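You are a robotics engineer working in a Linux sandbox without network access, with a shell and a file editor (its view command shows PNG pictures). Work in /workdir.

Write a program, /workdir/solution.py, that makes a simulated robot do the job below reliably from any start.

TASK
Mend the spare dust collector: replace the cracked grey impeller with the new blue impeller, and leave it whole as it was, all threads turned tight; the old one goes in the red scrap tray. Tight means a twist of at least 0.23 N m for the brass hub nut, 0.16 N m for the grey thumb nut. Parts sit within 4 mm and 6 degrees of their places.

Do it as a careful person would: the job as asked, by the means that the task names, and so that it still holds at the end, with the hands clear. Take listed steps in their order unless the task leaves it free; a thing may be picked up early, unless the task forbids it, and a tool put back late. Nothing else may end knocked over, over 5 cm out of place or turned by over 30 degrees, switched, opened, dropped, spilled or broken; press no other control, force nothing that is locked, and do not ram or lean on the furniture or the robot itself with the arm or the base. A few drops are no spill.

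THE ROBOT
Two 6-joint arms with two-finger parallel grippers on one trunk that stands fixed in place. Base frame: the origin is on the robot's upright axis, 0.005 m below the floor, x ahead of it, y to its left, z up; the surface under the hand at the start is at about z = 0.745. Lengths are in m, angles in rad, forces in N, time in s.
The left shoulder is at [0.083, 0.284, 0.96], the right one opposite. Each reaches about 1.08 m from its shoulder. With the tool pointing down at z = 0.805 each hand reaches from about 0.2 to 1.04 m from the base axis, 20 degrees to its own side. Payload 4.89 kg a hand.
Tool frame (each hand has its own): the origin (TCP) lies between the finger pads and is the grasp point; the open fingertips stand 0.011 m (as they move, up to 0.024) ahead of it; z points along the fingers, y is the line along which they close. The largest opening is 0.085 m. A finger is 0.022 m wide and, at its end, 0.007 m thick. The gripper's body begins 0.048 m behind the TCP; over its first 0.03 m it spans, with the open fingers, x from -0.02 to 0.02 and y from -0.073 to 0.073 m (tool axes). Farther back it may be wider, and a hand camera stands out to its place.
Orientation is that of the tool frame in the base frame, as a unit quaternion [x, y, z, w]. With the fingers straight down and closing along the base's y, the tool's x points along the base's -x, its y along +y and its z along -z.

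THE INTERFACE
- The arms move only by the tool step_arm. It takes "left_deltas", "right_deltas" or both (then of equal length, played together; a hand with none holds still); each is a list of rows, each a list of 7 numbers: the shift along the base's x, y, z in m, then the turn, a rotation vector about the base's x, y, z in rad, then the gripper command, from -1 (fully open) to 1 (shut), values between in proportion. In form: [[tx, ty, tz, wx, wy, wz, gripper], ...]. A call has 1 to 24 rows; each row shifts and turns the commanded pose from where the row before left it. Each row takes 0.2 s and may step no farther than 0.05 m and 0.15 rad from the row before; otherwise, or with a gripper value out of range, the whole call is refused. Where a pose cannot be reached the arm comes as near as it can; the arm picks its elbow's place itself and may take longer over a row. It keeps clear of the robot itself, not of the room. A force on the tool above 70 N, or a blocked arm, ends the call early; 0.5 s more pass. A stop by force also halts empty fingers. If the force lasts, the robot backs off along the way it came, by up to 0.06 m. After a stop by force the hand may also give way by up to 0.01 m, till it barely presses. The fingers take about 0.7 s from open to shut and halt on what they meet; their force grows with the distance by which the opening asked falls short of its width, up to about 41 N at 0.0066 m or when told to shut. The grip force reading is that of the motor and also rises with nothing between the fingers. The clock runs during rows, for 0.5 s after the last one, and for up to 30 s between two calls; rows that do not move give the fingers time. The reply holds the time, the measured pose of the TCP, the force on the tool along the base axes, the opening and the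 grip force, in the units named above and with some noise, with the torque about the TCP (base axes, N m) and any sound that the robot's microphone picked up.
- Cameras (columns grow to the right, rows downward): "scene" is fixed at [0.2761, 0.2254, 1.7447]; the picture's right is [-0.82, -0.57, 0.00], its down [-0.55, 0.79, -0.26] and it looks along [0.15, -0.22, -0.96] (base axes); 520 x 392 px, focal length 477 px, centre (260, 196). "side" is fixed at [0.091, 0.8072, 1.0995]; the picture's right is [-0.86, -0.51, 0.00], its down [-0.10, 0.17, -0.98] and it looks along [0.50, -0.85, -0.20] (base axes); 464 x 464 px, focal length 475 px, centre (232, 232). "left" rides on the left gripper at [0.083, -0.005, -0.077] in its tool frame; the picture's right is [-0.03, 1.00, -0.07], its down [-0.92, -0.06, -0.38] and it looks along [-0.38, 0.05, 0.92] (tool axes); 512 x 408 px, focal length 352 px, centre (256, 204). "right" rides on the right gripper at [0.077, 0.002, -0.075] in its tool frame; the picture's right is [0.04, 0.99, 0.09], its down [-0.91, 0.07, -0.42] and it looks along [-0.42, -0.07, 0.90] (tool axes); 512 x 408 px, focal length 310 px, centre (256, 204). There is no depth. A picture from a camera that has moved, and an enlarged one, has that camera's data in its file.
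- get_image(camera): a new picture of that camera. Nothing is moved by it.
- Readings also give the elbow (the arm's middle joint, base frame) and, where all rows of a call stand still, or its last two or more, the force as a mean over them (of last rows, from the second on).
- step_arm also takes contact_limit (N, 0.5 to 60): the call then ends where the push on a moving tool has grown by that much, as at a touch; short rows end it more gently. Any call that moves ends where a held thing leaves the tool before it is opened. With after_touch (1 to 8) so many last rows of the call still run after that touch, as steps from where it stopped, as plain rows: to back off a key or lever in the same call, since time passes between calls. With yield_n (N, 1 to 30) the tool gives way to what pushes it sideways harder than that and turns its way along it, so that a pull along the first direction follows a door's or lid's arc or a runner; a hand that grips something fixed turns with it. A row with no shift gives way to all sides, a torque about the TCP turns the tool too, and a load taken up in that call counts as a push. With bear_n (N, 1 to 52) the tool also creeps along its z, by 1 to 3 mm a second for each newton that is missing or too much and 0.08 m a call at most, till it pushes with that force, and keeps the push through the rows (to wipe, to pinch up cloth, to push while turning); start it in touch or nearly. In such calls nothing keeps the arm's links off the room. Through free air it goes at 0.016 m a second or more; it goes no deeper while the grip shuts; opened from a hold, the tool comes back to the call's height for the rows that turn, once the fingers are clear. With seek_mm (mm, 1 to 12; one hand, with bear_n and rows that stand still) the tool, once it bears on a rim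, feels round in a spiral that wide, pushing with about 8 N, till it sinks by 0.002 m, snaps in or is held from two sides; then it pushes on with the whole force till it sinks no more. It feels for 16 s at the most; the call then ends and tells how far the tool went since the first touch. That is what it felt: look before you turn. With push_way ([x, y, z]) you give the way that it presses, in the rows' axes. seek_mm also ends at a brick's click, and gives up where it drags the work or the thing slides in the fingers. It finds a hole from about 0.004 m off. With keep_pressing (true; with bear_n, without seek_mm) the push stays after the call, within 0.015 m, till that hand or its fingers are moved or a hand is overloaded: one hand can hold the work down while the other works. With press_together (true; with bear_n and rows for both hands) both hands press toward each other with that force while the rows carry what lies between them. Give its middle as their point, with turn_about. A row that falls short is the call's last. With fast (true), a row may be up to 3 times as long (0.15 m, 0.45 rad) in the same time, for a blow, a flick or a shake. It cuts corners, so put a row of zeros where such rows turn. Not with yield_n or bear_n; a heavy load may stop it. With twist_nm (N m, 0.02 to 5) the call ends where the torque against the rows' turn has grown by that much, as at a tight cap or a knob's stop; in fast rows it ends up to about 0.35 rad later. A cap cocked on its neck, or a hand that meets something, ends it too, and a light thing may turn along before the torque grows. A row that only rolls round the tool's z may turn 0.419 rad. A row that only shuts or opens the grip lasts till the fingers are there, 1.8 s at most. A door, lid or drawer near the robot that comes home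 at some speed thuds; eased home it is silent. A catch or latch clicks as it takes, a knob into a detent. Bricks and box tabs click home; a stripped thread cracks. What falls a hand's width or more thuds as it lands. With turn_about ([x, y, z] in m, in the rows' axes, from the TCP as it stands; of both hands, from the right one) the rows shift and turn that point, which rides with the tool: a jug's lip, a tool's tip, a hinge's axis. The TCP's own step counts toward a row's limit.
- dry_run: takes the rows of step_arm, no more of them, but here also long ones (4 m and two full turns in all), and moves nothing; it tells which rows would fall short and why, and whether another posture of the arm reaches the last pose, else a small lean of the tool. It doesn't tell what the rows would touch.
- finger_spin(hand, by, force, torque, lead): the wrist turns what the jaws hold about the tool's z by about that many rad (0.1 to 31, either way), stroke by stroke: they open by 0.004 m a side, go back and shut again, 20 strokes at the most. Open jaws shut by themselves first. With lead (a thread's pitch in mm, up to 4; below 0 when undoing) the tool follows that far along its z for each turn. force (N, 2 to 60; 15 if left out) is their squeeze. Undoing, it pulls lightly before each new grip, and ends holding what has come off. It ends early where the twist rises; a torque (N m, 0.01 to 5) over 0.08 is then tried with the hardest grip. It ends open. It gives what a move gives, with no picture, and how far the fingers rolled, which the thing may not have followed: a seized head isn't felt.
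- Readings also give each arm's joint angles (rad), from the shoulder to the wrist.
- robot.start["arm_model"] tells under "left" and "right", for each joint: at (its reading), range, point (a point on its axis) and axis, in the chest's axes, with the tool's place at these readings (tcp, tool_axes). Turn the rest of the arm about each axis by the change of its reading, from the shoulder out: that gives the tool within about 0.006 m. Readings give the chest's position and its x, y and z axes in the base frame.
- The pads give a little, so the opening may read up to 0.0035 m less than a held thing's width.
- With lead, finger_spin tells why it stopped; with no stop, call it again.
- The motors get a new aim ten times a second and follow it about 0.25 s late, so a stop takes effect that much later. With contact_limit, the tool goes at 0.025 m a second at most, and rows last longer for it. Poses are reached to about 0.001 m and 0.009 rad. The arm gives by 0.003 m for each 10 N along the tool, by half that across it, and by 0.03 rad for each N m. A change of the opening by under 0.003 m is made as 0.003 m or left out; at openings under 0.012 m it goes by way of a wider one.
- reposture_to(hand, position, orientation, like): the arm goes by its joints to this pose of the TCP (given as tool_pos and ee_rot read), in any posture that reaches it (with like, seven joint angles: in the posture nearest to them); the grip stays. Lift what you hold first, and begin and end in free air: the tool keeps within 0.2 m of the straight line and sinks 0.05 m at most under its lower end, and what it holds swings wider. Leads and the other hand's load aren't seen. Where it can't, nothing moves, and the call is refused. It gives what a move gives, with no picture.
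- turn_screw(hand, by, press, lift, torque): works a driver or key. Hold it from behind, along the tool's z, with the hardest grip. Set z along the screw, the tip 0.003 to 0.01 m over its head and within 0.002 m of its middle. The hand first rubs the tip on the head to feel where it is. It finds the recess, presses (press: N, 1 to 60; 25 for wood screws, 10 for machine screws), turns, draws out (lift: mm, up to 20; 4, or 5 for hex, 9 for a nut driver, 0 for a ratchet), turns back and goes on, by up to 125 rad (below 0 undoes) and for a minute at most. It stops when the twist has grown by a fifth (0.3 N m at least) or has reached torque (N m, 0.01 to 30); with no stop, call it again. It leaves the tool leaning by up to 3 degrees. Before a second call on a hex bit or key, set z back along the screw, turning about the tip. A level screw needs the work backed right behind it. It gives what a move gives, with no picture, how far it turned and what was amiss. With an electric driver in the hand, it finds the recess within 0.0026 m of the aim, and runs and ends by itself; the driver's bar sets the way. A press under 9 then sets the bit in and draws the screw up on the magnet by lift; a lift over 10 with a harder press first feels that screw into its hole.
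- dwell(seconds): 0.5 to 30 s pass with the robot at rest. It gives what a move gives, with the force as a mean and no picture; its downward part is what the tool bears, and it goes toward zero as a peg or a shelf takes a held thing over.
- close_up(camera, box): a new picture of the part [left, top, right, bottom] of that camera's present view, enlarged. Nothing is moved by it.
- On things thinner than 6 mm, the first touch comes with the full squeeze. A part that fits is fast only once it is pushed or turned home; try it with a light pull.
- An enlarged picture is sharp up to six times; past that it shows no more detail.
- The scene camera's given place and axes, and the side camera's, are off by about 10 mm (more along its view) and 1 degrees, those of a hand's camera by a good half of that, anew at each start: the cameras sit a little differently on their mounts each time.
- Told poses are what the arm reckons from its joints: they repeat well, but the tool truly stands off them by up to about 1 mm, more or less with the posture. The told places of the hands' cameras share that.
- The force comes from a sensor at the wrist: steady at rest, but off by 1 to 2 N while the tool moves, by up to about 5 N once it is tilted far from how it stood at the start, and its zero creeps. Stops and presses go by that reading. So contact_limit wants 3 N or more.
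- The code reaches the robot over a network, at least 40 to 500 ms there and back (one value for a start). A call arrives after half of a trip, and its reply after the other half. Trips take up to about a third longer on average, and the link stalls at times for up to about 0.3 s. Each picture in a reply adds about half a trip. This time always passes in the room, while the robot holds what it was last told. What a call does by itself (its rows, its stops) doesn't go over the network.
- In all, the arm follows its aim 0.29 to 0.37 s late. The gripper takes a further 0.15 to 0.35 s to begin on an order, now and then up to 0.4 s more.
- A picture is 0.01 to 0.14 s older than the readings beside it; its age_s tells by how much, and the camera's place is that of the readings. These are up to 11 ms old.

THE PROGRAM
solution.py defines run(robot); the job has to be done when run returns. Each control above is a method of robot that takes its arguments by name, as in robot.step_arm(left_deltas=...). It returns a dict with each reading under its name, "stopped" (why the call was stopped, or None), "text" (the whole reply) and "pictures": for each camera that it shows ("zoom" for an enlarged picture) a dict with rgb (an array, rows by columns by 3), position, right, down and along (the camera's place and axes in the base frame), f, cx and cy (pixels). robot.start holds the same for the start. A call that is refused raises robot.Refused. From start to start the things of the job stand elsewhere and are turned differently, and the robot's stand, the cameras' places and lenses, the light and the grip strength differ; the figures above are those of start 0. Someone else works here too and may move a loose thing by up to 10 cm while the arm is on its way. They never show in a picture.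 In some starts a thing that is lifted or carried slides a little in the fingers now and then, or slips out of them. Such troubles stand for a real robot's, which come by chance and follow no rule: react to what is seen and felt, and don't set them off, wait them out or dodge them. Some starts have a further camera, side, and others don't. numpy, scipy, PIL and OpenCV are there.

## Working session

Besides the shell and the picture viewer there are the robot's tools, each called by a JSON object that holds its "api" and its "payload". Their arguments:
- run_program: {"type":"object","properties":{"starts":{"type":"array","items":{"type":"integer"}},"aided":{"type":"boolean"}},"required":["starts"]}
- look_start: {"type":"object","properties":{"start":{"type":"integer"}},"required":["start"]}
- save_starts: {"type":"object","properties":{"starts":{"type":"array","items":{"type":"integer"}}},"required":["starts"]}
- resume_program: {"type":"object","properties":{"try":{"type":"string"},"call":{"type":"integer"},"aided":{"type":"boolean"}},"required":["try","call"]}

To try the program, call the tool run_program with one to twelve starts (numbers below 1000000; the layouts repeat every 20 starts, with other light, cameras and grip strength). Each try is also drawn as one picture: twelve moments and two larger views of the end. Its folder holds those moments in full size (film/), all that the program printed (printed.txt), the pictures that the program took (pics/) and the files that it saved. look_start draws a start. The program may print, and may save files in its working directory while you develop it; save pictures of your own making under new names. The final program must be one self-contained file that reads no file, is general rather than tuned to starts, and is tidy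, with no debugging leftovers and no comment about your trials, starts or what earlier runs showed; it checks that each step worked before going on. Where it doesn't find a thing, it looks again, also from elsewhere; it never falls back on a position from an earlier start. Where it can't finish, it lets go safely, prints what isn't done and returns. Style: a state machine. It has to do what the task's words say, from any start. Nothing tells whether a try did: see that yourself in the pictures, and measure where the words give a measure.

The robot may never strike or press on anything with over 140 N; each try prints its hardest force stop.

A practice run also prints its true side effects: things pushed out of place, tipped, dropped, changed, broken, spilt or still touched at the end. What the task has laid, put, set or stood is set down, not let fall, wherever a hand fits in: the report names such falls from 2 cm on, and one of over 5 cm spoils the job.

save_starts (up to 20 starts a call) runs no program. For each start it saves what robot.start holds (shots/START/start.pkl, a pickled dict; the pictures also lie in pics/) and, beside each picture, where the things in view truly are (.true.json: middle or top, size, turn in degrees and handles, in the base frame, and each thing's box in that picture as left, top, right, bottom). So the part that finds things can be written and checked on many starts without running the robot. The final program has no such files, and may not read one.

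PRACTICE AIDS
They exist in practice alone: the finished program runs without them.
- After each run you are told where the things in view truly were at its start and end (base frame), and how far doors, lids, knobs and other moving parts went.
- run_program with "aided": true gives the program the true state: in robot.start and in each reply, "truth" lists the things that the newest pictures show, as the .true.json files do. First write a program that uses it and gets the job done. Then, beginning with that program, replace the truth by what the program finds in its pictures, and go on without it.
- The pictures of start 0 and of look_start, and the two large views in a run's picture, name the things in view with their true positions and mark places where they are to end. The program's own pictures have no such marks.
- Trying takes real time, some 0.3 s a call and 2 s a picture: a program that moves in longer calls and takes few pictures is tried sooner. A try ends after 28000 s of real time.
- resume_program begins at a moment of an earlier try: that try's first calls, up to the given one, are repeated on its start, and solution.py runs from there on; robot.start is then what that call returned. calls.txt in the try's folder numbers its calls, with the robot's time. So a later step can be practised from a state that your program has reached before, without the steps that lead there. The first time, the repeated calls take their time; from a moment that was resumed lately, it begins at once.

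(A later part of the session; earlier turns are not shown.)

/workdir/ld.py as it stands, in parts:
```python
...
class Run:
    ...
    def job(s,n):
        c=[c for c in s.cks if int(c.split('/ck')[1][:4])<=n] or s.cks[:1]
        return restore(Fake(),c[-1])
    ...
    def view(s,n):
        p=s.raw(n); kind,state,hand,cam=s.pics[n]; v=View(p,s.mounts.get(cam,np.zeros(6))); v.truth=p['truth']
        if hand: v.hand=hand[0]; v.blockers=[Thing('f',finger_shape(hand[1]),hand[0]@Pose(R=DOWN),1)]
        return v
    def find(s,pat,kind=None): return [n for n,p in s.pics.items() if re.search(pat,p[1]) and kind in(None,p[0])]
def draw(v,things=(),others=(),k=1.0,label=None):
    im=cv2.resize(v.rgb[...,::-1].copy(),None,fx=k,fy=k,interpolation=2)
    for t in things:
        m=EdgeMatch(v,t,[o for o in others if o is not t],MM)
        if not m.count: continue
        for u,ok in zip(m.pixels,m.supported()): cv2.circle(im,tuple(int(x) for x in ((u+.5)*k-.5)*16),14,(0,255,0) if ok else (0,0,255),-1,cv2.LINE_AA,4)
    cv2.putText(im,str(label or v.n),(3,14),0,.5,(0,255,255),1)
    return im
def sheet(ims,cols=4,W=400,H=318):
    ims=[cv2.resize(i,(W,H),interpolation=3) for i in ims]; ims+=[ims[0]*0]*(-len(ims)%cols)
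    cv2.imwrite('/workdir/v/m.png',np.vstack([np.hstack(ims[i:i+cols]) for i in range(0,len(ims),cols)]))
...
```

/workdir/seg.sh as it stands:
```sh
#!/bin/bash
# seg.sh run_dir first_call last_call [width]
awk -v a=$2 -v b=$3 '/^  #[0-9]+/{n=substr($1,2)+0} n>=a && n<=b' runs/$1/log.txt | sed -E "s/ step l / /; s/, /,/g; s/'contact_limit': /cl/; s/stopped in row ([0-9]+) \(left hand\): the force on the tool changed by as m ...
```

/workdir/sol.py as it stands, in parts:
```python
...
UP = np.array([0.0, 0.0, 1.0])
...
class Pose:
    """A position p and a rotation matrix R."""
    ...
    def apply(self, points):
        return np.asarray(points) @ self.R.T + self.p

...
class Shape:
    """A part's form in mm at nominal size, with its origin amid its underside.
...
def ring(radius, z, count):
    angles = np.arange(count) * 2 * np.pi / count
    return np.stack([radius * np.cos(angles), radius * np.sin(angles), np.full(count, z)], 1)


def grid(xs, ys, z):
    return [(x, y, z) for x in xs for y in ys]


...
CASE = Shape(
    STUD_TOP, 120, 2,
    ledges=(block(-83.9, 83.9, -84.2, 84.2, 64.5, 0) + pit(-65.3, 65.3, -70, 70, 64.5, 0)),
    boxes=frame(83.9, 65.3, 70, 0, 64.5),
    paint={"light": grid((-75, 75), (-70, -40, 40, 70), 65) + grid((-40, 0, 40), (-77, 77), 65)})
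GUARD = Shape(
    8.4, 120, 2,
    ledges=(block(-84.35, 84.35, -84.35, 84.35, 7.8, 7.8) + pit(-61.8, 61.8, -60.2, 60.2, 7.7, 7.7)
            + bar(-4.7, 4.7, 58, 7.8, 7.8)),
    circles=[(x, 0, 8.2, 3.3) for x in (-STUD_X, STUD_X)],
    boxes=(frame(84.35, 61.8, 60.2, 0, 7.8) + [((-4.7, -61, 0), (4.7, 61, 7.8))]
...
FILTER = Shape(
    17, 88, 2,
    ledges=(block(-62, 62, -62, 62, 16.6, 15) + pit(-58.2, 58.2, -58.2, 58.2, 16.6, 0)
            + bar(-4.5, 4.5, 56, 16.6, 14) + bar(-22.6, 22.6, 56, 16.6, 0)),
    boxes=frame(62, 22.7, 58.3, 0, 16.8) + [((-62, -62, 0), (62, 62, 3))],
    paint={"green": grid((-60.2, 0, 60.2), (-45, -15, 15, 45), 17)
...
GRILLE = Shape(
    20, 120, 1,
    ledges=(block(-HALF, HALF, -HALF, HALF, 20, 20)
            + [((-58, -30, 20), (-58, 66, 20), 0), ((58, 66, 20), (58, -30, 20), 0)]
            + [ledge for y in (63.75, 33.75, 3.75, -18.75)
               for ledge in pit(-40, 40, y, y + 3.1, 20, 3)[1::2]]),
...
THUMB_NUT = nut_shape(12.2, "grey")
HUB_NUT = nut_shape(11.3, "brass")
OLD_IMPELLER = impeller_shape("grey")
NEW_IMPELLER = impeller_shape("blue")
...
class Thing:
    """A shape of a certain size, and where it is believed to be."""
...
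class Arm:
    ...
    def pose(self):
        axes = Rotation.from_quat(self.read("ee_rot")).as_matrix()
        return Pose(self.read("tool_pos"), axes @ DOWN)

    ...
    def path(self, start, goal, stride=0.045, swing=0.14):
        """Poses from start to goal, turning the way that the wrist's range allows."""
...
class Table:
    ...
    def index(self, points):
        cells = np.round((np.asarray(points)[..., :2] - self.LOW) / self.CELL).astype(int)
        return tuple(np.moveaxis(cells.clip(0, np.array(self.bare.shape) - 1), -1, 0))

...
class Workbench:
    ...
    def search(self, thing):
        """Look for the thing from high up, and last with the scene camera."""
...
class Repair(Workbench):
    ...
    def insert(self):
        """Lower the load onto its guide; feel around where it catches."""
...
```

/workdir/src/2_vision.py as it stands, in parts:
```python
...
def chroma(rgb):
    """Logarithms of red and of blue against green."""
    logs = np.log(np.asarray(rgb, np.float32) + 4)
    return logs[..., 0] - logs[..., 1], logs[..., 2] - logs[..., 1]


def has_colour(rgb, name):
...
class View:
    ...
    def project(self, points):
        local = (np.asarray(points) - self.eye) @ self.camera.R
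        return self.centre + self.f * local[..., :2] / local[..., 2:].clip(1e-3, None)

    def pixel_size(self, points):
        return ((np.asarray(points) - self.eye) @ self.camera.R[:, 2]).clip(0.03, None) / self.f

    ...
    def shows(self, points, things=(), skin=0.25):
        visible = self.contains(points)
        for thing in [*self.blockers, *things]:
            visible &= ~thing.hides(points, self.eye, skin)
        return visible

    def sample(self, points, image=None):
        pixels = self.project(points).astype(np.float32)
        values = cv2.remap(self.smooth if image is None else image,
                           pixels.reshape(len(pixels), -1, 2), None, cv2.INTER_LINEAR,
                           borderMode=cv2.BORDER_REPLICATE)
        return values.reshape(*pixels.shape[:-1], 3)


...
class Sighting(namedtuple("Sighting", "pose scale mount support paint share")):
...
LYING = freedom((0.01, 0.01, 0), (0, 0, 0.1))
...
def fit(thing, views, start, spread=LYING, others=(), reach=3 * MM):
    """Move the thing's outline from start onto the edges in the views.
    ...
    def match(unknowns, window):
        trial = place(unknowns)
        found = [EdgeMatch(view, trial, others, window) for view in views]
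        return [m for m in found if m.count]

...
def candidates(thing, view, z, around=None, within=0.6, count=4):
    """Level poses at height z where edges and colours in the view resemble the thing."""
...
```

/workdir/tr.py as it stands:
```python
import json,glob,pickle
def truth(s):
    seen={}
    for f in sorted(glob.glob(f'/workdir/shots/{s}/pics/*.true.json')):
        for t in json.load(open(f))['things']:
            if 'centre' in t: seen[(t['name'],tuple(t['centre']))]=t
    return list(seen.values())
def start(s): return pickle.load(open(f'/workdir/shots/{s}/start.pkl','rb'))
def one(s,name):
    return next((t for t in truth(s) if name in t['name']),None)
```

View /workdir/v/m.png

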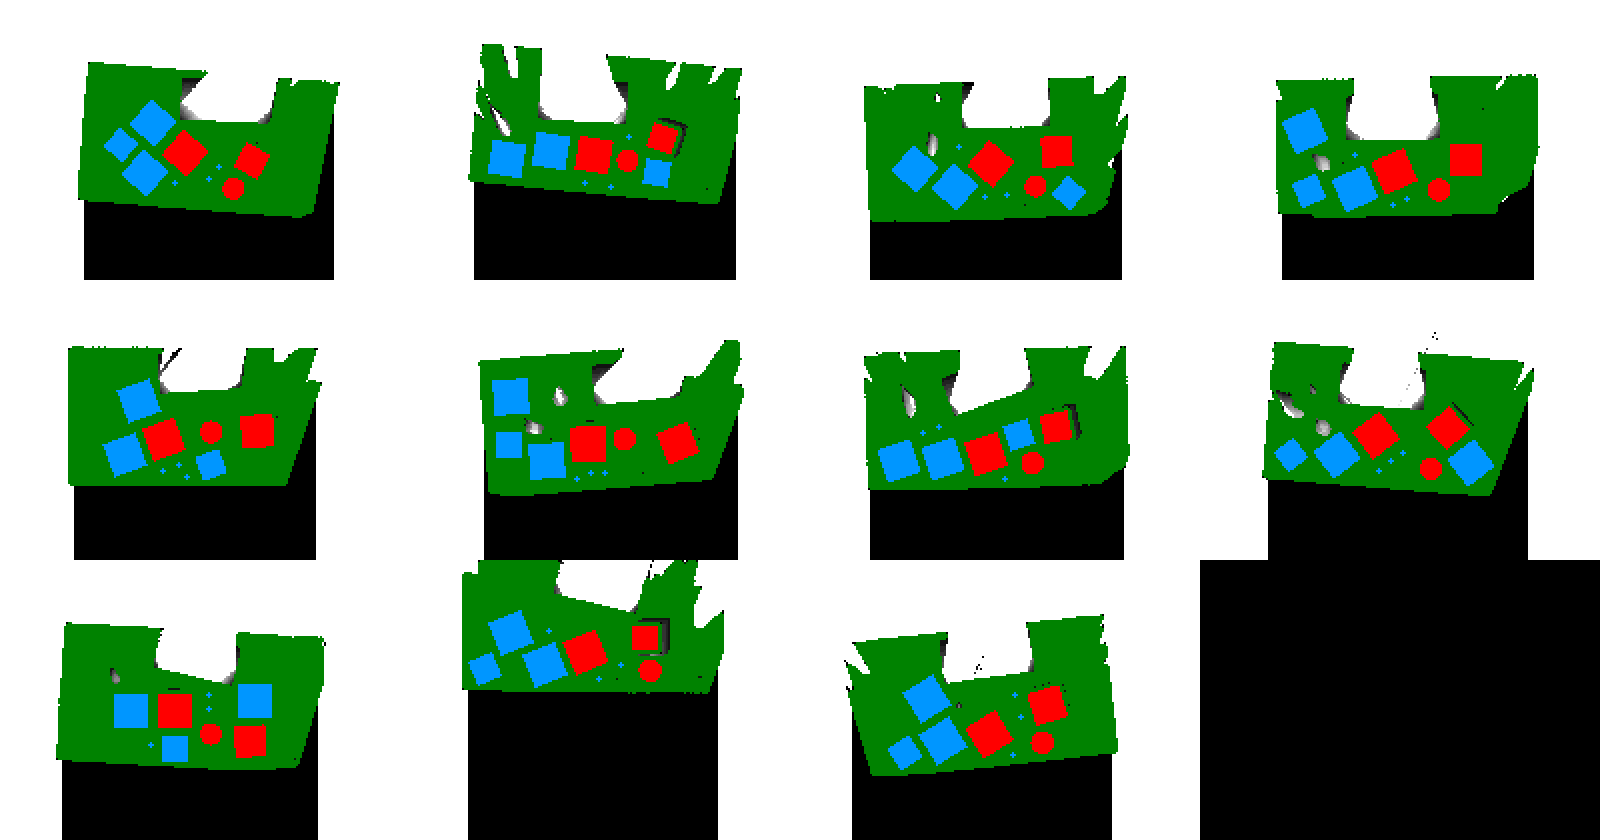

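View /workdir/runs/011_start65/film.png

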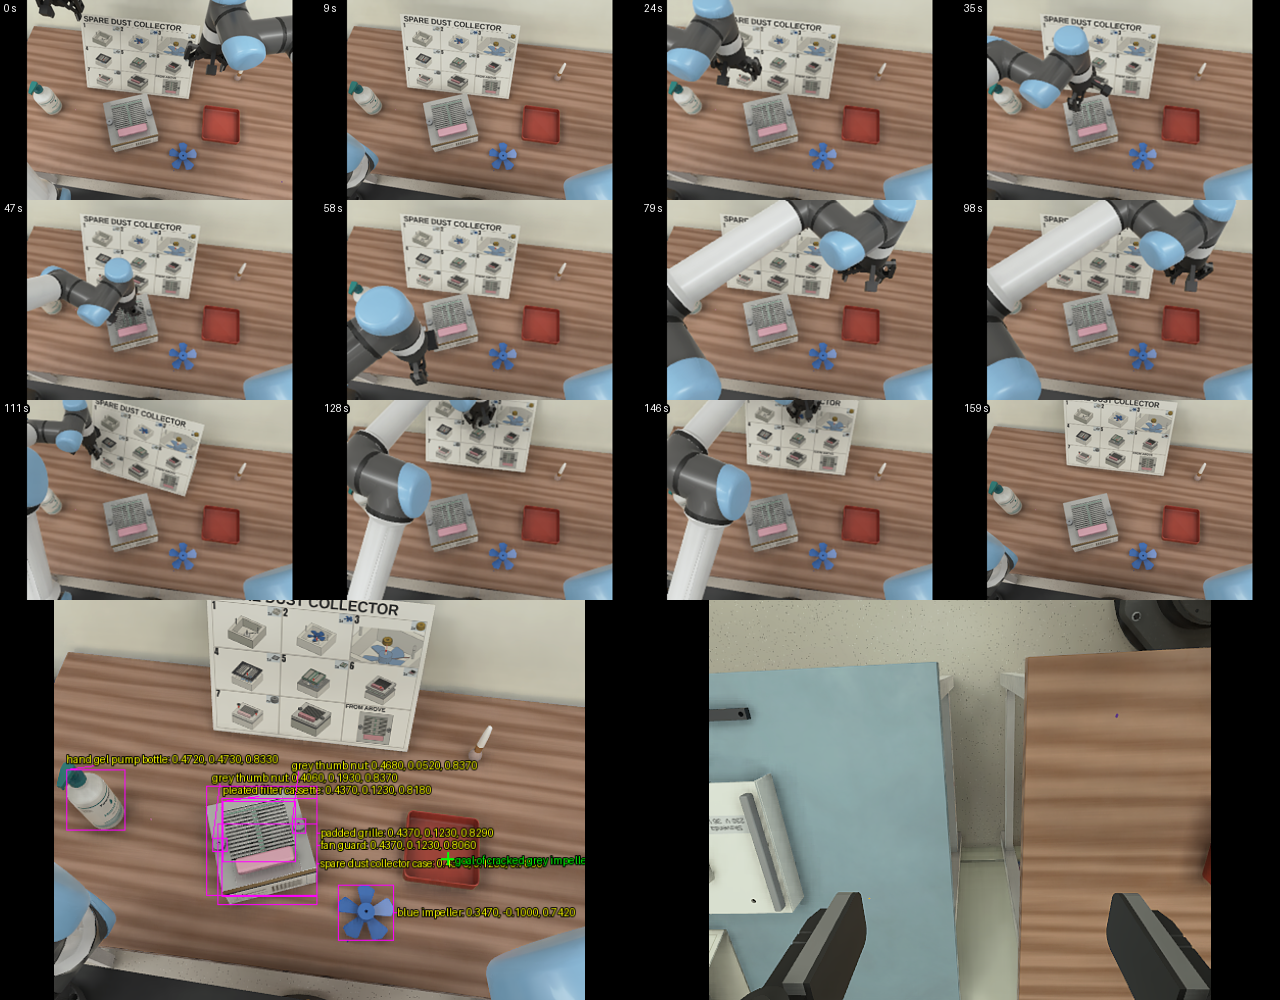

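```bash
cd /workdir && ./seg.sh 011_start65 50 50 150 | grep fit; for s in 60 62 63 66 68 69 70 72 75 78; do echo $s $(grep -m1 -B9 "STATE unscrew take off first" runs/011_start$s/log.txt | grep -c fit) ; awk '/STATE inspect take off (first|hub)/{f=1;c=0} f&&/fit (first|hub)/{c++; if(c<=2)print substr($0,9,140)} /STATE (unscrew|recover)/{f=0}' runs/011_start$s/log.txt | sed -E 's/yaw.*sc//' | awk '{k=$1; n[k]++; if(n[k]<=2) print}'; done; python3 - <<'E'
import sys; sys.path.insert(0,'/workdir')
from ld import *
ims=[]
for s,pat,nm in ((65,'inspect take off first',0),(66,'inspect take off first',0),(68,'inspect take off hub','h'),(60,'inspect take off hub','h')):
    r=Run('011_start%d'%s); n=r.find(pat,'left')[0]; job=r.job(n); p=job.hub_nut if nm=='h' else job.thumb_nuts[0]
    v=r.view(n); u=v.project(p.pose.p+.006*UP).astype(int); ims.append(draw(v,[p])); ims.append(cv2.resize(v.rgb[u[1]-40:u[1]+40,u[0]-50:u[0]+50,::-1],None,fx=4,fy=4))
sheet(ims)
E
```

```text
    fit grille #50 dof3 [0.4374 0.1226 0.8089] yaw -66.4 tilt 0.0 sc 1.058 sup 0.88 paint 1.00 share 0.72 moved [-0.1 -0.5  0. ]
    fit first thumb nut #50 dof3 [0.4059 0.1935 0.8302] yaw -66.4 tilt 0.0 sc 1.058 sup 0.59 paint 1.00 share 1.00 moved [-0.5 -0.1  0. ]
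    fit first thumb nut #50 dof3 [0.4047 0.1929 0.8333] yaw -66.4 tilt 0.0 sc 1.058 sup 0.56 paint 1.00 share 1.00 moved [-1.7 -0.6  0. ]
    fit first thumb nut #50 dof3 [0.4036 0.1924 0.8365] yaw -66.4 tilt 0.0 sc 1.058 sup 0.62 paint 1.00 share 1.00 moved [-2.8 -1.2  0. ]
    fit first thumb nut #50 dof3 [0.5169 0.2034 0.7304] yaw 0.0 tilt 0.0 sc 1.058 sup 0.00 paint 0.00 share 0.00 moved [0. 0. 0.]
    fit first thumb nut #50 dof3 [0.7082 0.3234 0.7304] yaw 0.0 tilt 0.0 sc 1.058 sup 0.62 paint 1.00 share 1.00 moved [-0.7 -2.4  0. ]
    fit first thumb nut #50 dof3 [0.5955 0.3463 0.7304] yaw 0.0 tilt 0.0 sc 1.058 sup 0.36 paint 0.80 share 1.00 moved [-1.5 -1.1  0. ]
    fit first thumb nut #50 dof3 [0.5511 0.2621 0.7304] yaw 0.0 tilt 0.0 sc 1.058 sup 0.00 paint 1.00 share 0.00 moved [-1.  -0.5  0. ]
    fit first thumb nut #50 dof3 [0.4059 0.1935 0.8302] yaw 0.0 tilt 0.0 sc 1.058 sup 0.59 paint 1.00 share 1.00 moved [0.6 0.2 0. ]
    fit first thumb nut #50 dof3 [0.4396 0.1803 0.8302] yaw 0.0 tilt 0.0 sc 1.058 sup 0.52 paint 1.00 share 0.97 moved [ 0.7 -1.   0. ]
    fit first thumb nut #50 dof3 [0.4109 0.1964 0.8302] yaw 0.0 tilt 0.0 sc 1.058 sup 0.40 paint 1.00 share 1.00 moved [0.9 0.8 0. ]
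    fit first thumb nut #50 dof3 [0.5221 0.1479 0.8302] yaw 0.0 tilt 0.0 sc 1.058 sup 0.25 paint 1.00 share 0.91 moved [-0.7 -0.6  0. ]
    fit first thumb nut #50 dof3 [0.4047 0.1929 0.8333] yaw 0.0 tilt 0.0 sc 1.058 sup 0.54 paint 1.00 share 1.00 moved [0.7 0.1 0. ]
    fit first thumb nut #50 dof3 [0.4378 0.1799 0.8333] yaw 0.0 tilt 0.0 sc 1.058 sup 0.45 paint 1.00 share 1.00 moved [ 1.1 -1.   0. ]
    fit first thumb nut #50 dof3 [0.4548 0.0851 0.8333] yaw 0.0 tilt 0.0 sc 1.058 sup 0.50 paint 1.00 share 1.00 moved [ 0.5 -0.5  0. ]
    fit first thumb nut #50 dof3 [0.4453 0.1834 0.8333] yaw 0.0 tilt 0.0 sc 1.058 sup 0.50 paint 1.00 share 0.96 moved [ 2.2 -0.7  0. ]
    fit first thumb nut #50 dof3 [0.4036 0.1924 0.8365] yaw 0.0 tilt 0.0 sc 1.058 sup 0.63 paint 1.00 share 1.00 moved [ 0.1 -0.1  0. ]
    fit first thumb nut #50 dof3 [0.4365 0.1804 0.8365] yaw 0.0 tilt 0.0 sc 1.058 sup 0.49 paint 1.00 share 1.00 moved [ 1.9 -0.1  0. ]
    fit first thumb nut #50 dof3 [0.4522 0.0867 0.8365] yaw 0.0 tilt 0.0 sc 1.058 sup 0.49 paint 1.00 share 1.00 moved [ 0.8 -0.2  0. ]
    fit first thumb nut #50 dof3 [0.3958 0.1891 0.8365] yaw 0.0 tilt 0.0 sc 1.058 sup 0.36 paint 1.00 share 1.00 moved [-0.4 -0.2  0. ]
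60 3
first thumb nut #50 dof3 [0.4739 0.216  0.8389]  1.000 sup 0.67 paint 1.00 share 1.00 moved [-0.4 -0.2  0. ]
first thumb nut #50 dof3 [0.4728 0.2167 0.842 ]  1.000 sup 0.64 paint 1.00 share 1.00 moved [-1.4  0.6  0. ]
hub nut #207 dof3 [0.5292 0.1681 0.7879]  1.000 sup 0.79 paint 0.79 share 0.82 moved [ 0.1 -0.1  0. ]
hub nut #207 dof3 [0.5278 0.1678 0.791 ]  1.000 sup 0.85 paint 0.79 share 1.00 moved [-1.2 -0.4  0. ]
spect fit hub nut t=582 call=295 cpu=33
62 3
first thumb nut #51 dof3 [0.5302 0.1979 0.8282]  1.006 sup 0.78 paint 1.00 share 1.00 moved [-0.6 -0.   0. ]
first thumb nut #51 dof3 [0.5288 0.198  0.8314]  1.006 sup 0.78 paint 1.00 share 1.00 moved [-1.9  0.   0. ]
hub nut #221 dof3 [0.5185 0.1249 0.7769]  1.006 sup 0.82 paint 0.67 share 0.83 moved [-0.1 -0.2  0. ]
hub nut #221 dof3 [0.5174 0.1241 0.7801]  1.006 sup 0.88 paint 0.67 share 1.00 moved [-1.1 -1.   0. ]
63 3
first thumb nut #50 dof3 [0.5241 0.1956 0.8322]  1.001 sup 0.73 paint 1.00 share 1.00 moved [-0.2  0.1  0. ]
first thumb nut #50 dof3 [0.5229 0.1966 0.8353]  1.001 sup 0.76 paint 1.00 share 1.00 moved [-1.3  1.1  0. ]
hub nut #228 dof3 [0.4755 0.1398 0.7811]  1.001 sup 0.78 paint 0.67 share 0.85 moved [0.1 0.  0. ]
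hub nut #228 dof3 [0.474  0.1398 0.7843]  1.001 sup 0.82 paint 0.67 share 1.00 moved [-1.5  0.   0. ]
66 3
first thumb nut #50 dof3 [0.4713 0.3461 0.8295]  1.018 sup 0.56 paint 1.00 share 1.00 moved [-0.4 -0.1  0. ]
first thumb nut #50 dof3 [0.4702 0.3455 0.8327]  1.018 sup 0.66 paint 1.00 share 1.00 moved [-1.5 -0.7  0. ]
hub nut #218 dof3 [0.4971 0.2754 0.7776]  1.018 sup 0.82 paint 0.67 share 1.00 moved [-0.1 -0.1  0. ]
hub nut #218 dof3 [0.4957 0.2761 0.7808]  1.018 sup 0.87 paint 0.67 share 1.00 moved [-1.5  0.5  0. ]
68 3
first thumb nut #51 dof3 [0.4702 0.2294 0.8381]  1.045 sup 0.59 paint 1.00 share 1.00 moved [-0.6 -0.1  0. ]
first thumb nut #51 dof3 [0.4689 0.2292 0.8412]  1.045 sup 0.58 paint 1.00 share 1.00 moved [-1.9 -0.3  0. ]
hub nut #224 dof3 [0.4731 0.152  0.7848]  1.045 sup 0.67 paint 0.00 share 0.82 moved [-0.2 -0.1  0. ]
hub nut #224 dof3 [0.4719 0.1528 0.7879]  1.045 sup 0.78 paint 0.00 share 1.00 moved [-1.3  0.7  0. ]
69 3
first thumb nut #50 dof3 [0.3995 0.237  0.8301]  1.035 sup 0.66 paint 1.00 share 1.00 moved [-0.5 -0.1  0. ]
first thumb nut #50 dof3 [0.3983 0.2364 0.8332]  1.035 sup 0.65 paint 1.00 share 1.00 moved [-1.7 -0.7  0. ]
hub nut #209 dof3 [0.4241 0.1648 0.7773]  1.035 sup 0.79 paint 0.67 share 1.00 moved [-0.1 -0.1  0. ]
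hub nut #209 dof3 [0.4227 0.1655 0.7805]  1.035 sup 0.81 paint 0.67 share 1.00 moved [-1.4  0.5  0. ]
spect fit hub nut t=572 call=313 cpu=35
70 3
first thumb nut #49 dof3 [0.5761 0.2589 0.8452]  1.015 sup 0.71 paint 1.00 share 1.00 moved [-0.2 -0.1  0. ]
first thumb nut #49 dof3 [0.5749 0.2581 0.8484]  1.015 sup 0.80 paint 1.00 share 1.00 moved [-1.4 -0.9  0. ]
hub nut #213 dof3 [0.5166 0.2143 0.7934]  1.015 sup 0.75 paint 0.67 share 0.82 moved [-0.1  0.1  0. ]
hub nut #213 dof3 [0.5152 0.2146 0.7966]  1.015 sup 0.80 paint 0.67 share 1.00 moved [-1.5  0.3  0. ]
spect fit hub nut t=601 call=322 cpu=36
72 3
first thumb nut #50 dof3 [0.5383 0.2975 0.8369]  0.997 sup 0.79 paint 1.00 share 1.00 moved [-0.4  0.1  0. ]
first thumb nut #50 dof3 [0.537  0.2973 0.8401]  0.997 sup 0.80 paint 1.00 share 1.00 moved [-1.8 -0.   0. ]
hub nut #210 dof3 [0.5377 0.2245 0.786 ]  0.997 sup 0.72 paint 0.67 share 0.82 moved [0. 0. 0.]
hub nut #210 dof3 [0.5368 0.2235 0.7892]  0.997 sup 0.84 paint 0.67 share 1.00 moved [-0.9 -1.   0. ]
spect fit hub nut t=629 call=314 cpu=39
75 0
first thumb nut #48 dof3 [0.9037 0.1959 0.8357]  1.044 sup 0.67 paint 1.00 share 1.00 moved [-0.3  0.2  0. ]
first thumb nut #48 dof3 [0.9027 0.197  0.8389]  1.044 sup 0.77 paint 1.00 share 1.00 moved [-1.3  1.3  0. ]
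hub nut #214 dof3 [0.8321 0.1662 0.7825]  1.044 sup 0.67 paint 0.67 share 0.82 moved [-0.  0.  0.]
hub nut #214 dof3 [0.8308 0.1667 0.7856]  1.044 sup 0.81 paint 0.67 share 1.00 moved [-1.4  0.6  0. ]
78 0
first thumb nut #50 dof3 [0.3825 0.2136 0.8328]  1.049 sup 0.71 paint 1.00 share 1.00 moved [-0.3 -0.2  0. ]
first thumb nut #50 dof3 [0.3816 0.213  0.836 ]  1.049 sup 0.78 paint 1.00 share 1.00 moved [-1.3 -0.9  0. ]
hub nut #215 dof3 [0.4243 0.1497 0.7793]  1.049 sup 0.77 paint 0.67 share 0.82 moved [-0.1  0.   0. ]
hub nut #215 dof3 [0.423  0.1499 0.7824]  1.049 sup 0.78 paint 0.67 share 1.00 moved [-1.4  0.2  0. ]
spect fit hub nut t=580 call=324 cpu=34
```

View /workdir/v/m.png

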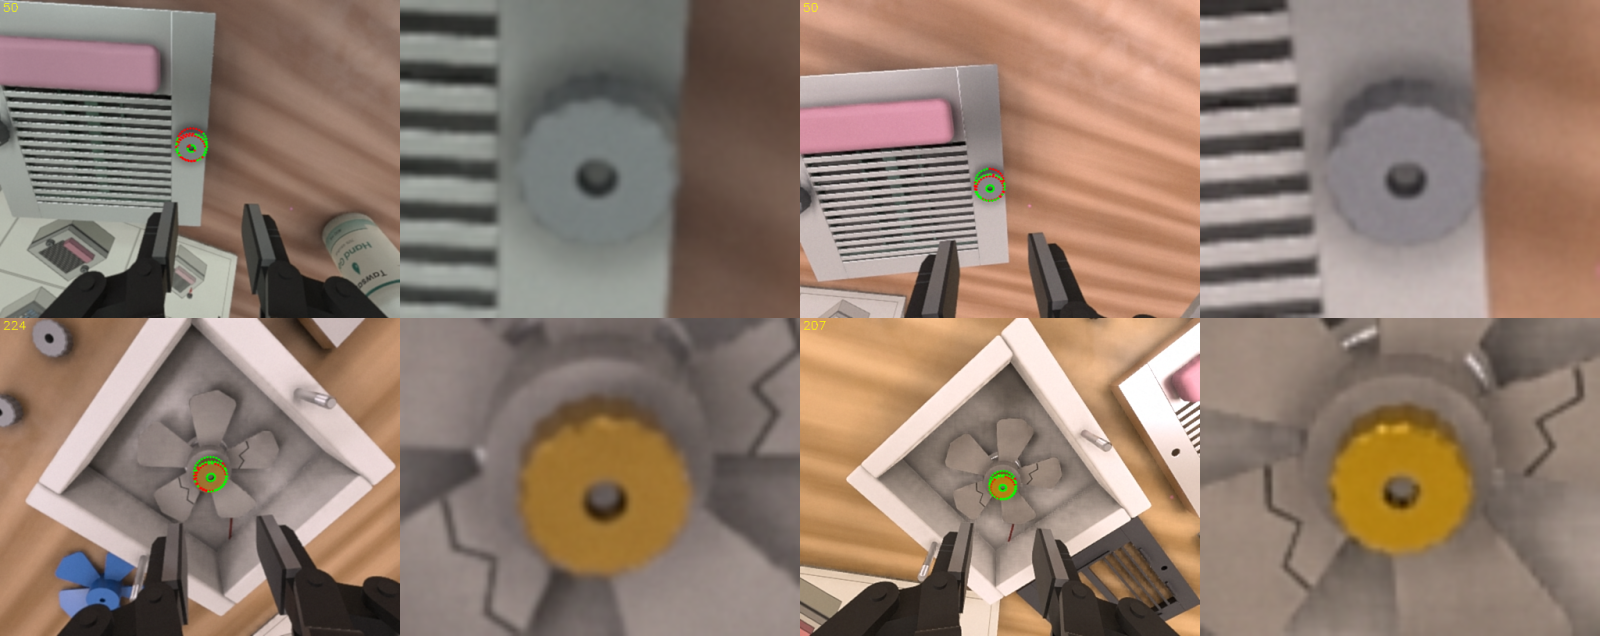

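```bash
cd /workdir && cat > ds.py <<'E'
"""dataset: (run, n, part name, thing at refined truth pose, others) for all logged pictures"""
from ld import *
import os
NAMES={'grey thumb nut':THUMB_NUT,'brass hub nut':HUB_NUT,'padded grille':GRILLE,'pleated filter cassette':FILTER,'fan guard':GUARD,'blue impeller':NEW_IMPELLER,'cracked grey impeller':OLD_IMPELLER,'spare dust collector case':CASE}
def true_things(v,scale):
    out=[]
    for t in v.truth or []:
        if t['name'] in NAMES and 'centre' in t and t['tilt']<3:
            y=np.radians(t['yaw']); p=np.array([*t['centre'][:2],t['foot_top_z'][0]])
            if 'impeller' in t['name']: p[:2]-=.0025*np.array([np.cos(y),np.sin(y)])
            out.append(Thing(t['name'],NAMES[t['name']],Pose(p,yaw=y),scale))
    return out
def runs(pat='01*'):
    for d in sorted(glob.glob('/workdir/runs/'+pat)):
        r=Run(os.path.basename(d))
        if r.cks: yield r
E
cat > t13.py <<'E'
from ds import *
for r in runs():
    sc=r.job(0).case.scale; acc={}
    for n in r.find('inspect','left')[:40]:
        v=r.view(n); ts=true_things(v,sc)
        for t in ts:
            for c,l in t.shape.paint.items():
                P=t.pose.apply(l*t.mm); ok=v.shows(P,ts)
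                if 'nut' in t.name: ok&=l[:,2]>10
                if ok.sum()>=6: acc.setdefault(t.name.split()[-2][:4]+':'+c,[]).append(v.sample(P)[ok])
    o=[]
    for k,a in sorted(acc.items()):
        a=np.vstack(a); R,B=chroma(a); o.append('%s %5.2f %5.2f %3d %.1f'%(k[:4],np.median(R),np.median(B),np.median(a[:,1]),has_colour(a,k[k.index(':')+1:]).mean()))
    print(r.d[-2:],'|'.join(o))
E
python3 t13.py
```

```text
40 blue -0.45  0.35 116 1.0|fan:  0.00  0.00  71 0.9|filt -0.18 -0.12 167 1.0|padd  0.31  0.09 156 1.0|thum  0.01 -0.02 148 1.0
42 
47 padd  0.42  0.13 126 1.0|thum  0.04  0.03 117 1.0
53 blue -0.61  0.31  94 1.0|coll -0.06 -0.11 192 1.0|fan: -0.09 -0.05  59 0.9|filt -0.26 -0.18 157 1.0|grey -0.04 -0.12 121 1.0|hub:  0.20 -1.02 100 0.9|padd  0.23  0.01 131 1.0|thum -0.08 -0.07 119 1.0
60 blue -0.55  0.39 117 1.0|coll  0.08 -0.03 219 1.0|fan:  0.09 -0.03  73 1.0|filt -0.13 -0.16 197 0.9|grey  0.13 -0.10 126 0.9|hub:  0.32 -1.69 129 1.0|padd  0.37  0.08 164 1.0|thum  0.08 -0.03 139 1.0
62 blue -0.55  0.34  95 1.0|coll  0.04 -0.02 203 1.0|fan:  0.02  0.03  68 1.0|filt -0.18 -0.12 165 1.0|grey  0.06 -0.04 106 1.0|hub:  0.31 -1.04 100 0.9|padd  0.34  0.15 138 1.0|thum  0.02  0.01 132 1.0
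63 blue -0.60  0.41 114 1.0|coll -0.01 -0.05 237 1.0|fan: -0.03 -0.01  72 1.0|filt -0.23 -0.16 169 1.0|grey  0.01 -0.09 123 1.0|hub:  0.20 -1.27 133 1.0|padd  0.32  0.09 146 1.0|thum -0.03 -0.02 143 1.0
65 padd  0.26  0.10 131 1.0|thum -0.06 -0.01 127 1.0
66 blue -0.36  0.43 104 1.0|coll  0.06 -0.00 198 1.0|fan:  0.04  0.05  67 1.0|filt -0.15 -0.08 169 0.9|grey  0.07 -0.03 124 1.0|hub:  0.28 -0.98 108 0.9|padd  0.36  0.12 150 1.0|thum  0.04  0.03 125 1.0
68 blue -0.41  0.44 113 1.0|coll  0.07  0.00 214 1.0|fan:  0.06  0.04  66 0.9|filt -0.12 -0.10 165 0.6|grey  0.09 -0.04 123 0.9|hub:  0.30 -0.77 117 0.0|padd  0.37  0.14 152 1.0|thum  0.06  0.03 143 1.0
69 blue -0.43  0.37 113 1.0|coll  0.04 -0.04 222 1.0|fan:  0.03  0.02  75 1.0|filt -0.17 -0.11 163 1.0|grey  0.06 -0.06 134 1.0|hub:  0.24 -1.13 120 0.8|padd  0.30  0.05 172 1.0|thum  0.03  0.00 153 1.0
70 blue -0.42  0.44  94 0.9|coll  0.05  0.00 212 1.0|fan:  0.03  0.04  68 1.0|filt -0.16 -0.08 161 1.0|grey  0.06 -0.02 116 1.0|hub:  0.28 -0.94 109 0.9|padd  0.35  0.14 146 1.0|thum  0.03  0.04 135 1.0
71 
72 blue -0.49  0.45  96 1.0|coll  0.02 -0.07 216 1.0|fan:  0.01 -0.01  65 1.0|filt -0.20 -0.14 149 1.0|grey  0.04 -0.10 110 1.0|hub:  0.21 -1.37 113 1.0|padd  0.34  0.06 148 1.0|thum  0.01 -0.03 136 1.0
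75 coll  0.05  0.01 209 1.0|fan:  0.03  0.05  71 1.0|filt -0.16 -0.08 177 1.0|grey  0.06 -0.02 108 1.0|hub:  0.28 -0.91 109 0.9|padd  0.34  0.12 139 1.0|thum  0.03  0.04 139 1.0
78 blue -0.67  0.27 104 1.0|coll -0.08 -0.18 227 1.0|fan: -0.08 -0.12  68 1.0|filt -0.29 -0.26 173 1.0|grey -0.04 -0.20 132 0.9|hub:  0.16 -1.28 122 0.9|padd  0.22 -0.08 155 1.0|thum -0.08 -0.14 144 1.0
```

```bash
cd /workdir && cat > t14.py <<'E'
from ds import *
import pickle
def mk(h,col,r,top,extra):
    return Shape(h,11.3,0,cylinders=[(0,0,1,h-top,r)],circles=[(0,0,z,q) for z in (0,h) for q in extra],paint={col:np.vstack([ring(6.5,0,12),ring(6.5,h,12)])})
V={'a':(10.9,1,(2.7,10)),'b':(10.8,.7,(2.7,)),'c':(10.8,.7,(2.7,2.7))}
rows=[]
for r in runs():
    job=r.job(0); sc=job.case.scale
    g=job.grille; P=g.pose.apply(np.array(grid((-72,72),(-70,-40,40,70),20))*g.mm); a=np.vstack([r.view(n).sample(P) for n in r.find('measure','left')[-6:-3]])
    print(r.d[-2:],np.median(chroma(a),1).round(2),end=' ')
    for n in (r.find('inspect.*nut','left')[:9]+r.find('chart','left')[:1]+r.find('inspect fit (fan|blue)','left')[:2]):
        v=r.view(n); ts=true_things(v,sc)
        for t in ts:
            if 'nut' not in t.name or not v.shows(t.pose.apply(ring(.012,.013,8)),[o for o in ts if o is not t]).all(): continue
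            starts=[(1,t.pose)]
            if 'thumb' in t.name and n%2: starts+=[(0,c) for z in (job.table.z,t.pose.p[2]) for c in candidates(t,v,z,count=5) if not any('nut' in o.name and np.linalg.norm(v.project(o.pose.p)-v.project(c.p))*v.pixel_size(c.p)<.012 for o in ts)]
            for lab,p in starts:
                o=[lab,'thumb' in t.name,float(v.pixel_size(p.p))*1e3]
                for k,a in V.items():
                    u=Thing('',mk(t.shape.height,'grey',*a),None,sc); s=fit(u,[v],p,LYING,[x for x in ts if x is not t]); o.append(s.support*min(1,s.share/.25))
                face=v.sample(s.pose.apply(ring(6.5,t.shape.height,16)*u.mm)).astype(float).mean(1); bore=v.sample(s.pose.apply(ring(1.3,t.shape.height,6)*u.mm)).astype(float).mean(1)
                rows.append(o+[face.std()/face.mean(),bore.mean()/face.mean(),int(r.d[-2:]),n])
a=np.array(rows,float); pickle.dump(a,open('nuts.pkl','wb')); print()
for nm,m in (('thumb near',(a[:,0]==1)&(a[:,1]==1)&(a[:,2]<.9)),('thumb far',(a[:,0]==1)&(a[:,1]==1)&(a[:,2]>=.9)),('hub',(a[:,0]==1)&(a[:,1]==0)),('neg',(a[:,0]==0)&(a[:,4]>.3))):
    print(nm,m.sum()); print(np.percentile(a[m,3:8],[0,5,50,95,100],axis=0).T.round(2))
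E
time python3 t14.py
```

```text
40 [ 0.03 -0.05] 42 [0.08 0.02] 47 [ 0.06 -0.01] 53 [-0.06 -0.1 ] 60 [ 0.1  -0.06] 62 [ 0.04 -0.01] 63 [-0.01 -0.06] 65 [-0.04 -0.03] 66 [ 0.06 -0.01] 68 [0.08 0.  ] 69 [ 0.04 -0.03] 70 [0.05 0.  ] 71 [-0.01 -0.07] 72 [ 0.03 -0.07] 75 [0.05 0.  ] 78 [-0.07 -0.18] 
thumb near 105
[[0.46 0.57 0.72 0.85 0.9 ]
 [0.61 0.73 0.89 1.   1.  ]
 [0.67 0.75 0.91 0.99 1.  ]
 [0.   0.   0.01 0.03 0.04]
 [0.03 0.16 0.39 0.59 0.61]]
thumb far 37
[[0.79 0.8  0.87 0.96 1.  ]
 [0.81 0.85 0.94 0.98 1.  ]
 [0.86 0.88 0.95 0.99 1.  ]
 [0.   0.   0.01 0.01 0.02]
 [0.24 0.31 0.6  0.71 0.77]]
hub 34
[[0.68 0.71 0.8  0.91 0.92]
 [0.83 0.88 0.96 1.   1.  ]
 [0.88 0.9  0.96 1.   1.  ]
 [0.   0.01 0.01 0.03 0.04]
 [0.19 0.2  0.64 0.75 0.76]]
neg 275
[[0.2  0.27 0.54 0.76 0.88]
 [0.3  0.33 0.56 0.73 0.89]
 [0.25 0.27 0.55 0.74 0.92]
 [0.   0.01 0.12 0.4  0.51]
 [0.57 0.85 1.03 1.34 1.47]]
real	1m11.574s
user	1m25.979s
sys	0m2.505s
```

```bash
cd /workdir && cat > tw.py <<'E'
import sys,re,glob
for d in sorted(glob.glob('/workdir/runs/'+sys.argv[1])):
    on=0;k=0
    for l in open(d+'/log.txt'):
        if l.startswith('STATE'):
            if on: print(d[-2:],nm,'gf',gf,' '.join(o))
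            on=l.startswith('STATE tighten'); o=[]; nm=l.split()[3] if on else ''
            k+=on; on=on and k<=int(sys.argv[2])
        m=re.search(r'F \[\S+, \S+, (\S+)\].* g \S+ (\S+)',l)
        if m: fz=float(m[1]); gf=m[2] if float(m[2])>5 else gf if 'gf' in dir() else 0
        m=re.match(r'  TW (\S+) (.*)',l)
        if m and on:
            a=eval(m[2]); c=[y for n,y in a if 'case' in n]; u=[y for n,y in a if 'nut' in n]
            if not o and c: c0=c[0]
            o.append('%s/%.0fN/c%.0f/n%.0f'%(m[1].replace('0.','.'),fz,(c0-c[0]+180)%360-180,(c[0]-u[0]+180)%360-180) if c and u else m[1])
E
python3 tw.py '011*' 2
```

```text
60 hub gf 94.4 .25/15N/c0/n-5 .28/17N/c0/n-1 .26/11N/c1/n2 .27/15N/c3/n4 .28/9N/c5/n6 .38/14N/c7/n8 .26/13N/c9/n10 .23/11N/c13/n10 .26/11N/c16/n12 .32/9N/c20/n12 .25/12N/c23/n13 .12/7N/c27/n13 .10/8N/c31/n14 .14/9N/c35/n14 .06/6N/c39/n14 .13/8N/c43/n14 .22/6N/c47/n15 .00/3N/c51/n15
60 hub gf 94.1 .14/13N/c0/n15 .02/11N/c2/n15 .02/9N/c5/n15 .15/10N/c8/n15 .07/12N/c11/n16 .26/6N/c15/n15 .13/9N/c18/n16 .15/11N/c22/n16 .17/11N/c26/n16 .08/6N/c29/n17 .20/12N/c32/n17 .14/5N/c35/n17 .11/3N/c39/n17 .09/7N/c43/n16 .12/4N/c46/n16 .10/5N/c49/n17 .06/6N/c53/n16 .09/10N/c56/n17
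62 hub gf 60.5 .07/13N/c0/n172 .27/12N/c0/n176 .19/15N/c0/n179 .30/13N/c0/n-177 .36/16N/c0/n-174 .45/11N/c0/n-173 .31/12N/c0/n-172 .23/12N/c0/n-172 .10/10N/c0/n-172 .13/12N/c0/n-172 .23/10N/c0/n-171 .26/12N/c0/n-171 .28/10N/c0/n-170 .22/9N/c0/n-170 .26/6N/c0/n-170 .19/9N/c0/n-170 .34/11N/c0/n-169 .36/9N/c0/n-168
62 hub gf 60.4 .28/13N/c0/n-168 .25/13N/c0/n-168 .26/11N/c0/n-168 .23/7N/c0/n-167 .23/11N/c0/n-167 .28/13N/c0/n-167 .40/11N/c0/n-166 .28/8N/c0/n-166 .35/7N/c0/n-165 .30/6N/c0/n-165 .16/9N/c0/n-165 .09/7N/c0/n-165 .26/4N/c0/n-165 .28/5N/c0/n-164 .28/9N/c0/n-164 .22/6N/c0/n-164 .22/5N/c0/n-164 .29/3N/c0/n-164
63 hub gf 91.3 .06/15N/c0/n-78 .03/14N/c0/n-75 .08/12N/c0/n-71 .11/8N/c0/n-68 .15/8N/c0/n-64 .19/11N/c0/n-61 .26/7N/c0/n-58 .31/11N/c0/n-55 .37/7N/c0/n-52 .31/3N/c0/n-49 .35/0N/c0/n-48 .40/6N/c0/n-48 .52/5N/c0/n-47
63 second gf 90.6 -.03/18N/c0/n151 -.01/8N/c0/n155 -.04/14N/c0/n158 .03/14N/c0/n161 .01/7N/c0/n165 .13/14N/c0/n168 .15/11N/c0/n171 .17/6N/c0/n175 .16/3N/c0/n178 .28/10N/c0/n-179 .18/9N/c0/n-175 .07/0N/c1/n-173 .38/5N/c1/n-170 .36/7N/c1/n-166 .12/8N/c1/n-162 .16/6N/c1/n-158 .21/6N/c1/n-154 .33/7N/c1/n-150
66 hub gf 46.5 .05/12N/c0/n-119 .05/12N/c0/n-115 .25/14N/c0/n-113 .15/13N/c0/n-113 .23/12N/c0/n-112 .20/12N/c0/n-109 .31/13N/c0/n-107 .37/10N/c0/n-105 .30/11N/c0/n-105 .31/10N/c0/n-104 .25/11N/c1/n-105 .28/6N/c1/n-104 .31/7N/c2/n-104 .26/7N/c3/n-103 .27/11N/c5/n-103 .27/7N/c7/n-102 .19/7N/c9/n-102 .24/5N/c10/n-102
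66 hub gf 47.2 .30/13N/c0/n-102 .17/9N/c0/n-101 .19/10N/c0/n-101 .17/12N/c0/n-101 .34/7N/c1/n-101 .19/5N/c2/n-100 .28/9N/c4/n-100 .30/7N/c6/n-99 .33/5N/c7/n-99 .23/5N/c7/n-99 .23/4N/c7/n-99 .23/9N/c7/n-99 .26/8N/c7/n-98 .26/6N/c9/n-98 .25/9N/c10/n-98 .28/5N/c12/n-98 .26/6N/c13/n-97 .23/2N/c13/n-97
69 hub gf 83.4 .00/14N/c0/n122 .07/12N/c0/n126 .23/12N/c0/n130 .12/10N/c0/n134 .24/9N/c0/n137 .29/8N/c0/n141 .53/8N/c0/n143 .56/5N/c0/n147
70 hub gf 64.2 -.02/12N/c0/n109 .20/13N/c0/n113 .13/12N/c0/n116 .19/13N/c0/n116 .17/13N/c0/n119 .26/14N/c0/n121 .40/11N/c0/n124 .33/8N/c0/n126 .25/10N/c0/n127 .25/12N/c0/n127 .12/10N/c0/n128 .05/10N/c0/n128 .04/9N/c0/n128 .19/7N/c0/n128 .17/10N/c0/n128 .21/9N/c0/n129 .22/6N/c0/n129 .17/3N/c0/n129
70 hub gf 63.1 .22/12N/c0/n129 .19/12N/c0/n129 .15/12N/c0/n130 .32/13N/c0/n130 .35/7N/c0/n131 .27/12N/c0/n131 .23/11N/c0/n131 .17/9N/c0/n131 .14/9N/c0/n131 .18/5N/c0/n132 .27/5N/c0/n132 .29/5N/c0/n132 .16/4N/c0/n132 .18/8N/c0/n133 .17/9N/c0/n133 .33/4N/c0/n133 .38/9N/c0/n134 .30/5N/c0/n134
72 hub gf 60.9 .11/13N/c0/n-115 .08/15N/c0/n-111 .16/12N/c0/n-107 .27/10N/c0/n-104 .23/11N/c0/n-104 .18/12N/c0/n-103 .23/12N/c0/n-102 .34/6N/c0/n-100 .30/7N/c0/n-98 .35/8N/c0/n-96 .30/4N/c0/n-96 .23/4N/c0/n-96 .13/4N/c0/n-96 .11/8N/c0/n-95 .26/8N/c0/n-95 .28/8N/c0/n-95 .29/6N/c0/n-94 .27/8N/c0/n-94
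72 hub gf 60.6 .12/11N/c0/n-94 .23/11N/c0/n-94 .34/11N/c0/n-93 .32/11N/c0/n-93 .26/10N/c0/n-93 .26/11N/c0/n-92 .22/5N/c0/n-92 .08/8N/c0/n-92 .23/7N/c0/n-92 .30/7N/c0/n-91 .25/7N/c0/n-91 .24/5N/c0/n-91 .23/5N/c0/n-91 .19/4N/c0/n-90 .32/4N/c0/n-90 .37/6N/c0/n-89 .33/2N/c0/n-89 .22/5N/c0/n-89
78 hub gf 92.4 .01/17N/c0/n-63 -.04/20N/c0/n-59 -.05/2N/c1/n-56 .27/9N/c1/n-52 .18/13N/c1/n-49 .13/9N/c3/n-47 .07/7N/c4/n-45 -.00/8N/c7/n-44 .12/8N/c9/n-42 -.06/7N/c13/n-42 -.01/20N/c16/n-42 -.04/1N/c19/n-41 -.11/10N/c22/n-41 -.07/2N/c26/n-41 .01/10N/c29/n-41 .05/8N/c32/n-40 -.00/9N/c35/n-39 .00/17N/c38/n-39
78 hub gf 92.3 .26/10N/c0/n-36 .17/11N/c1/n-34 .47/0N/c3/n-33 .02/12N/c5/n-32 .37/3N/c7/n-31 .13/8N/c9/n-30 .15/1N/c11/n-30 .16/4N/c14/n-30 .12/3N/c17/n-29 .12/5N/c20/n-29 .08/-0N/c24/n-29 .14/13N/c28/n-29 .04/-0N/c31/n-29 .06/-0N/c35/n-29 .01/1N/c39/n-29 .16/2N/c42/n-28 .08/-0N/c46/n-28 .07/4N/c50/n-28
```

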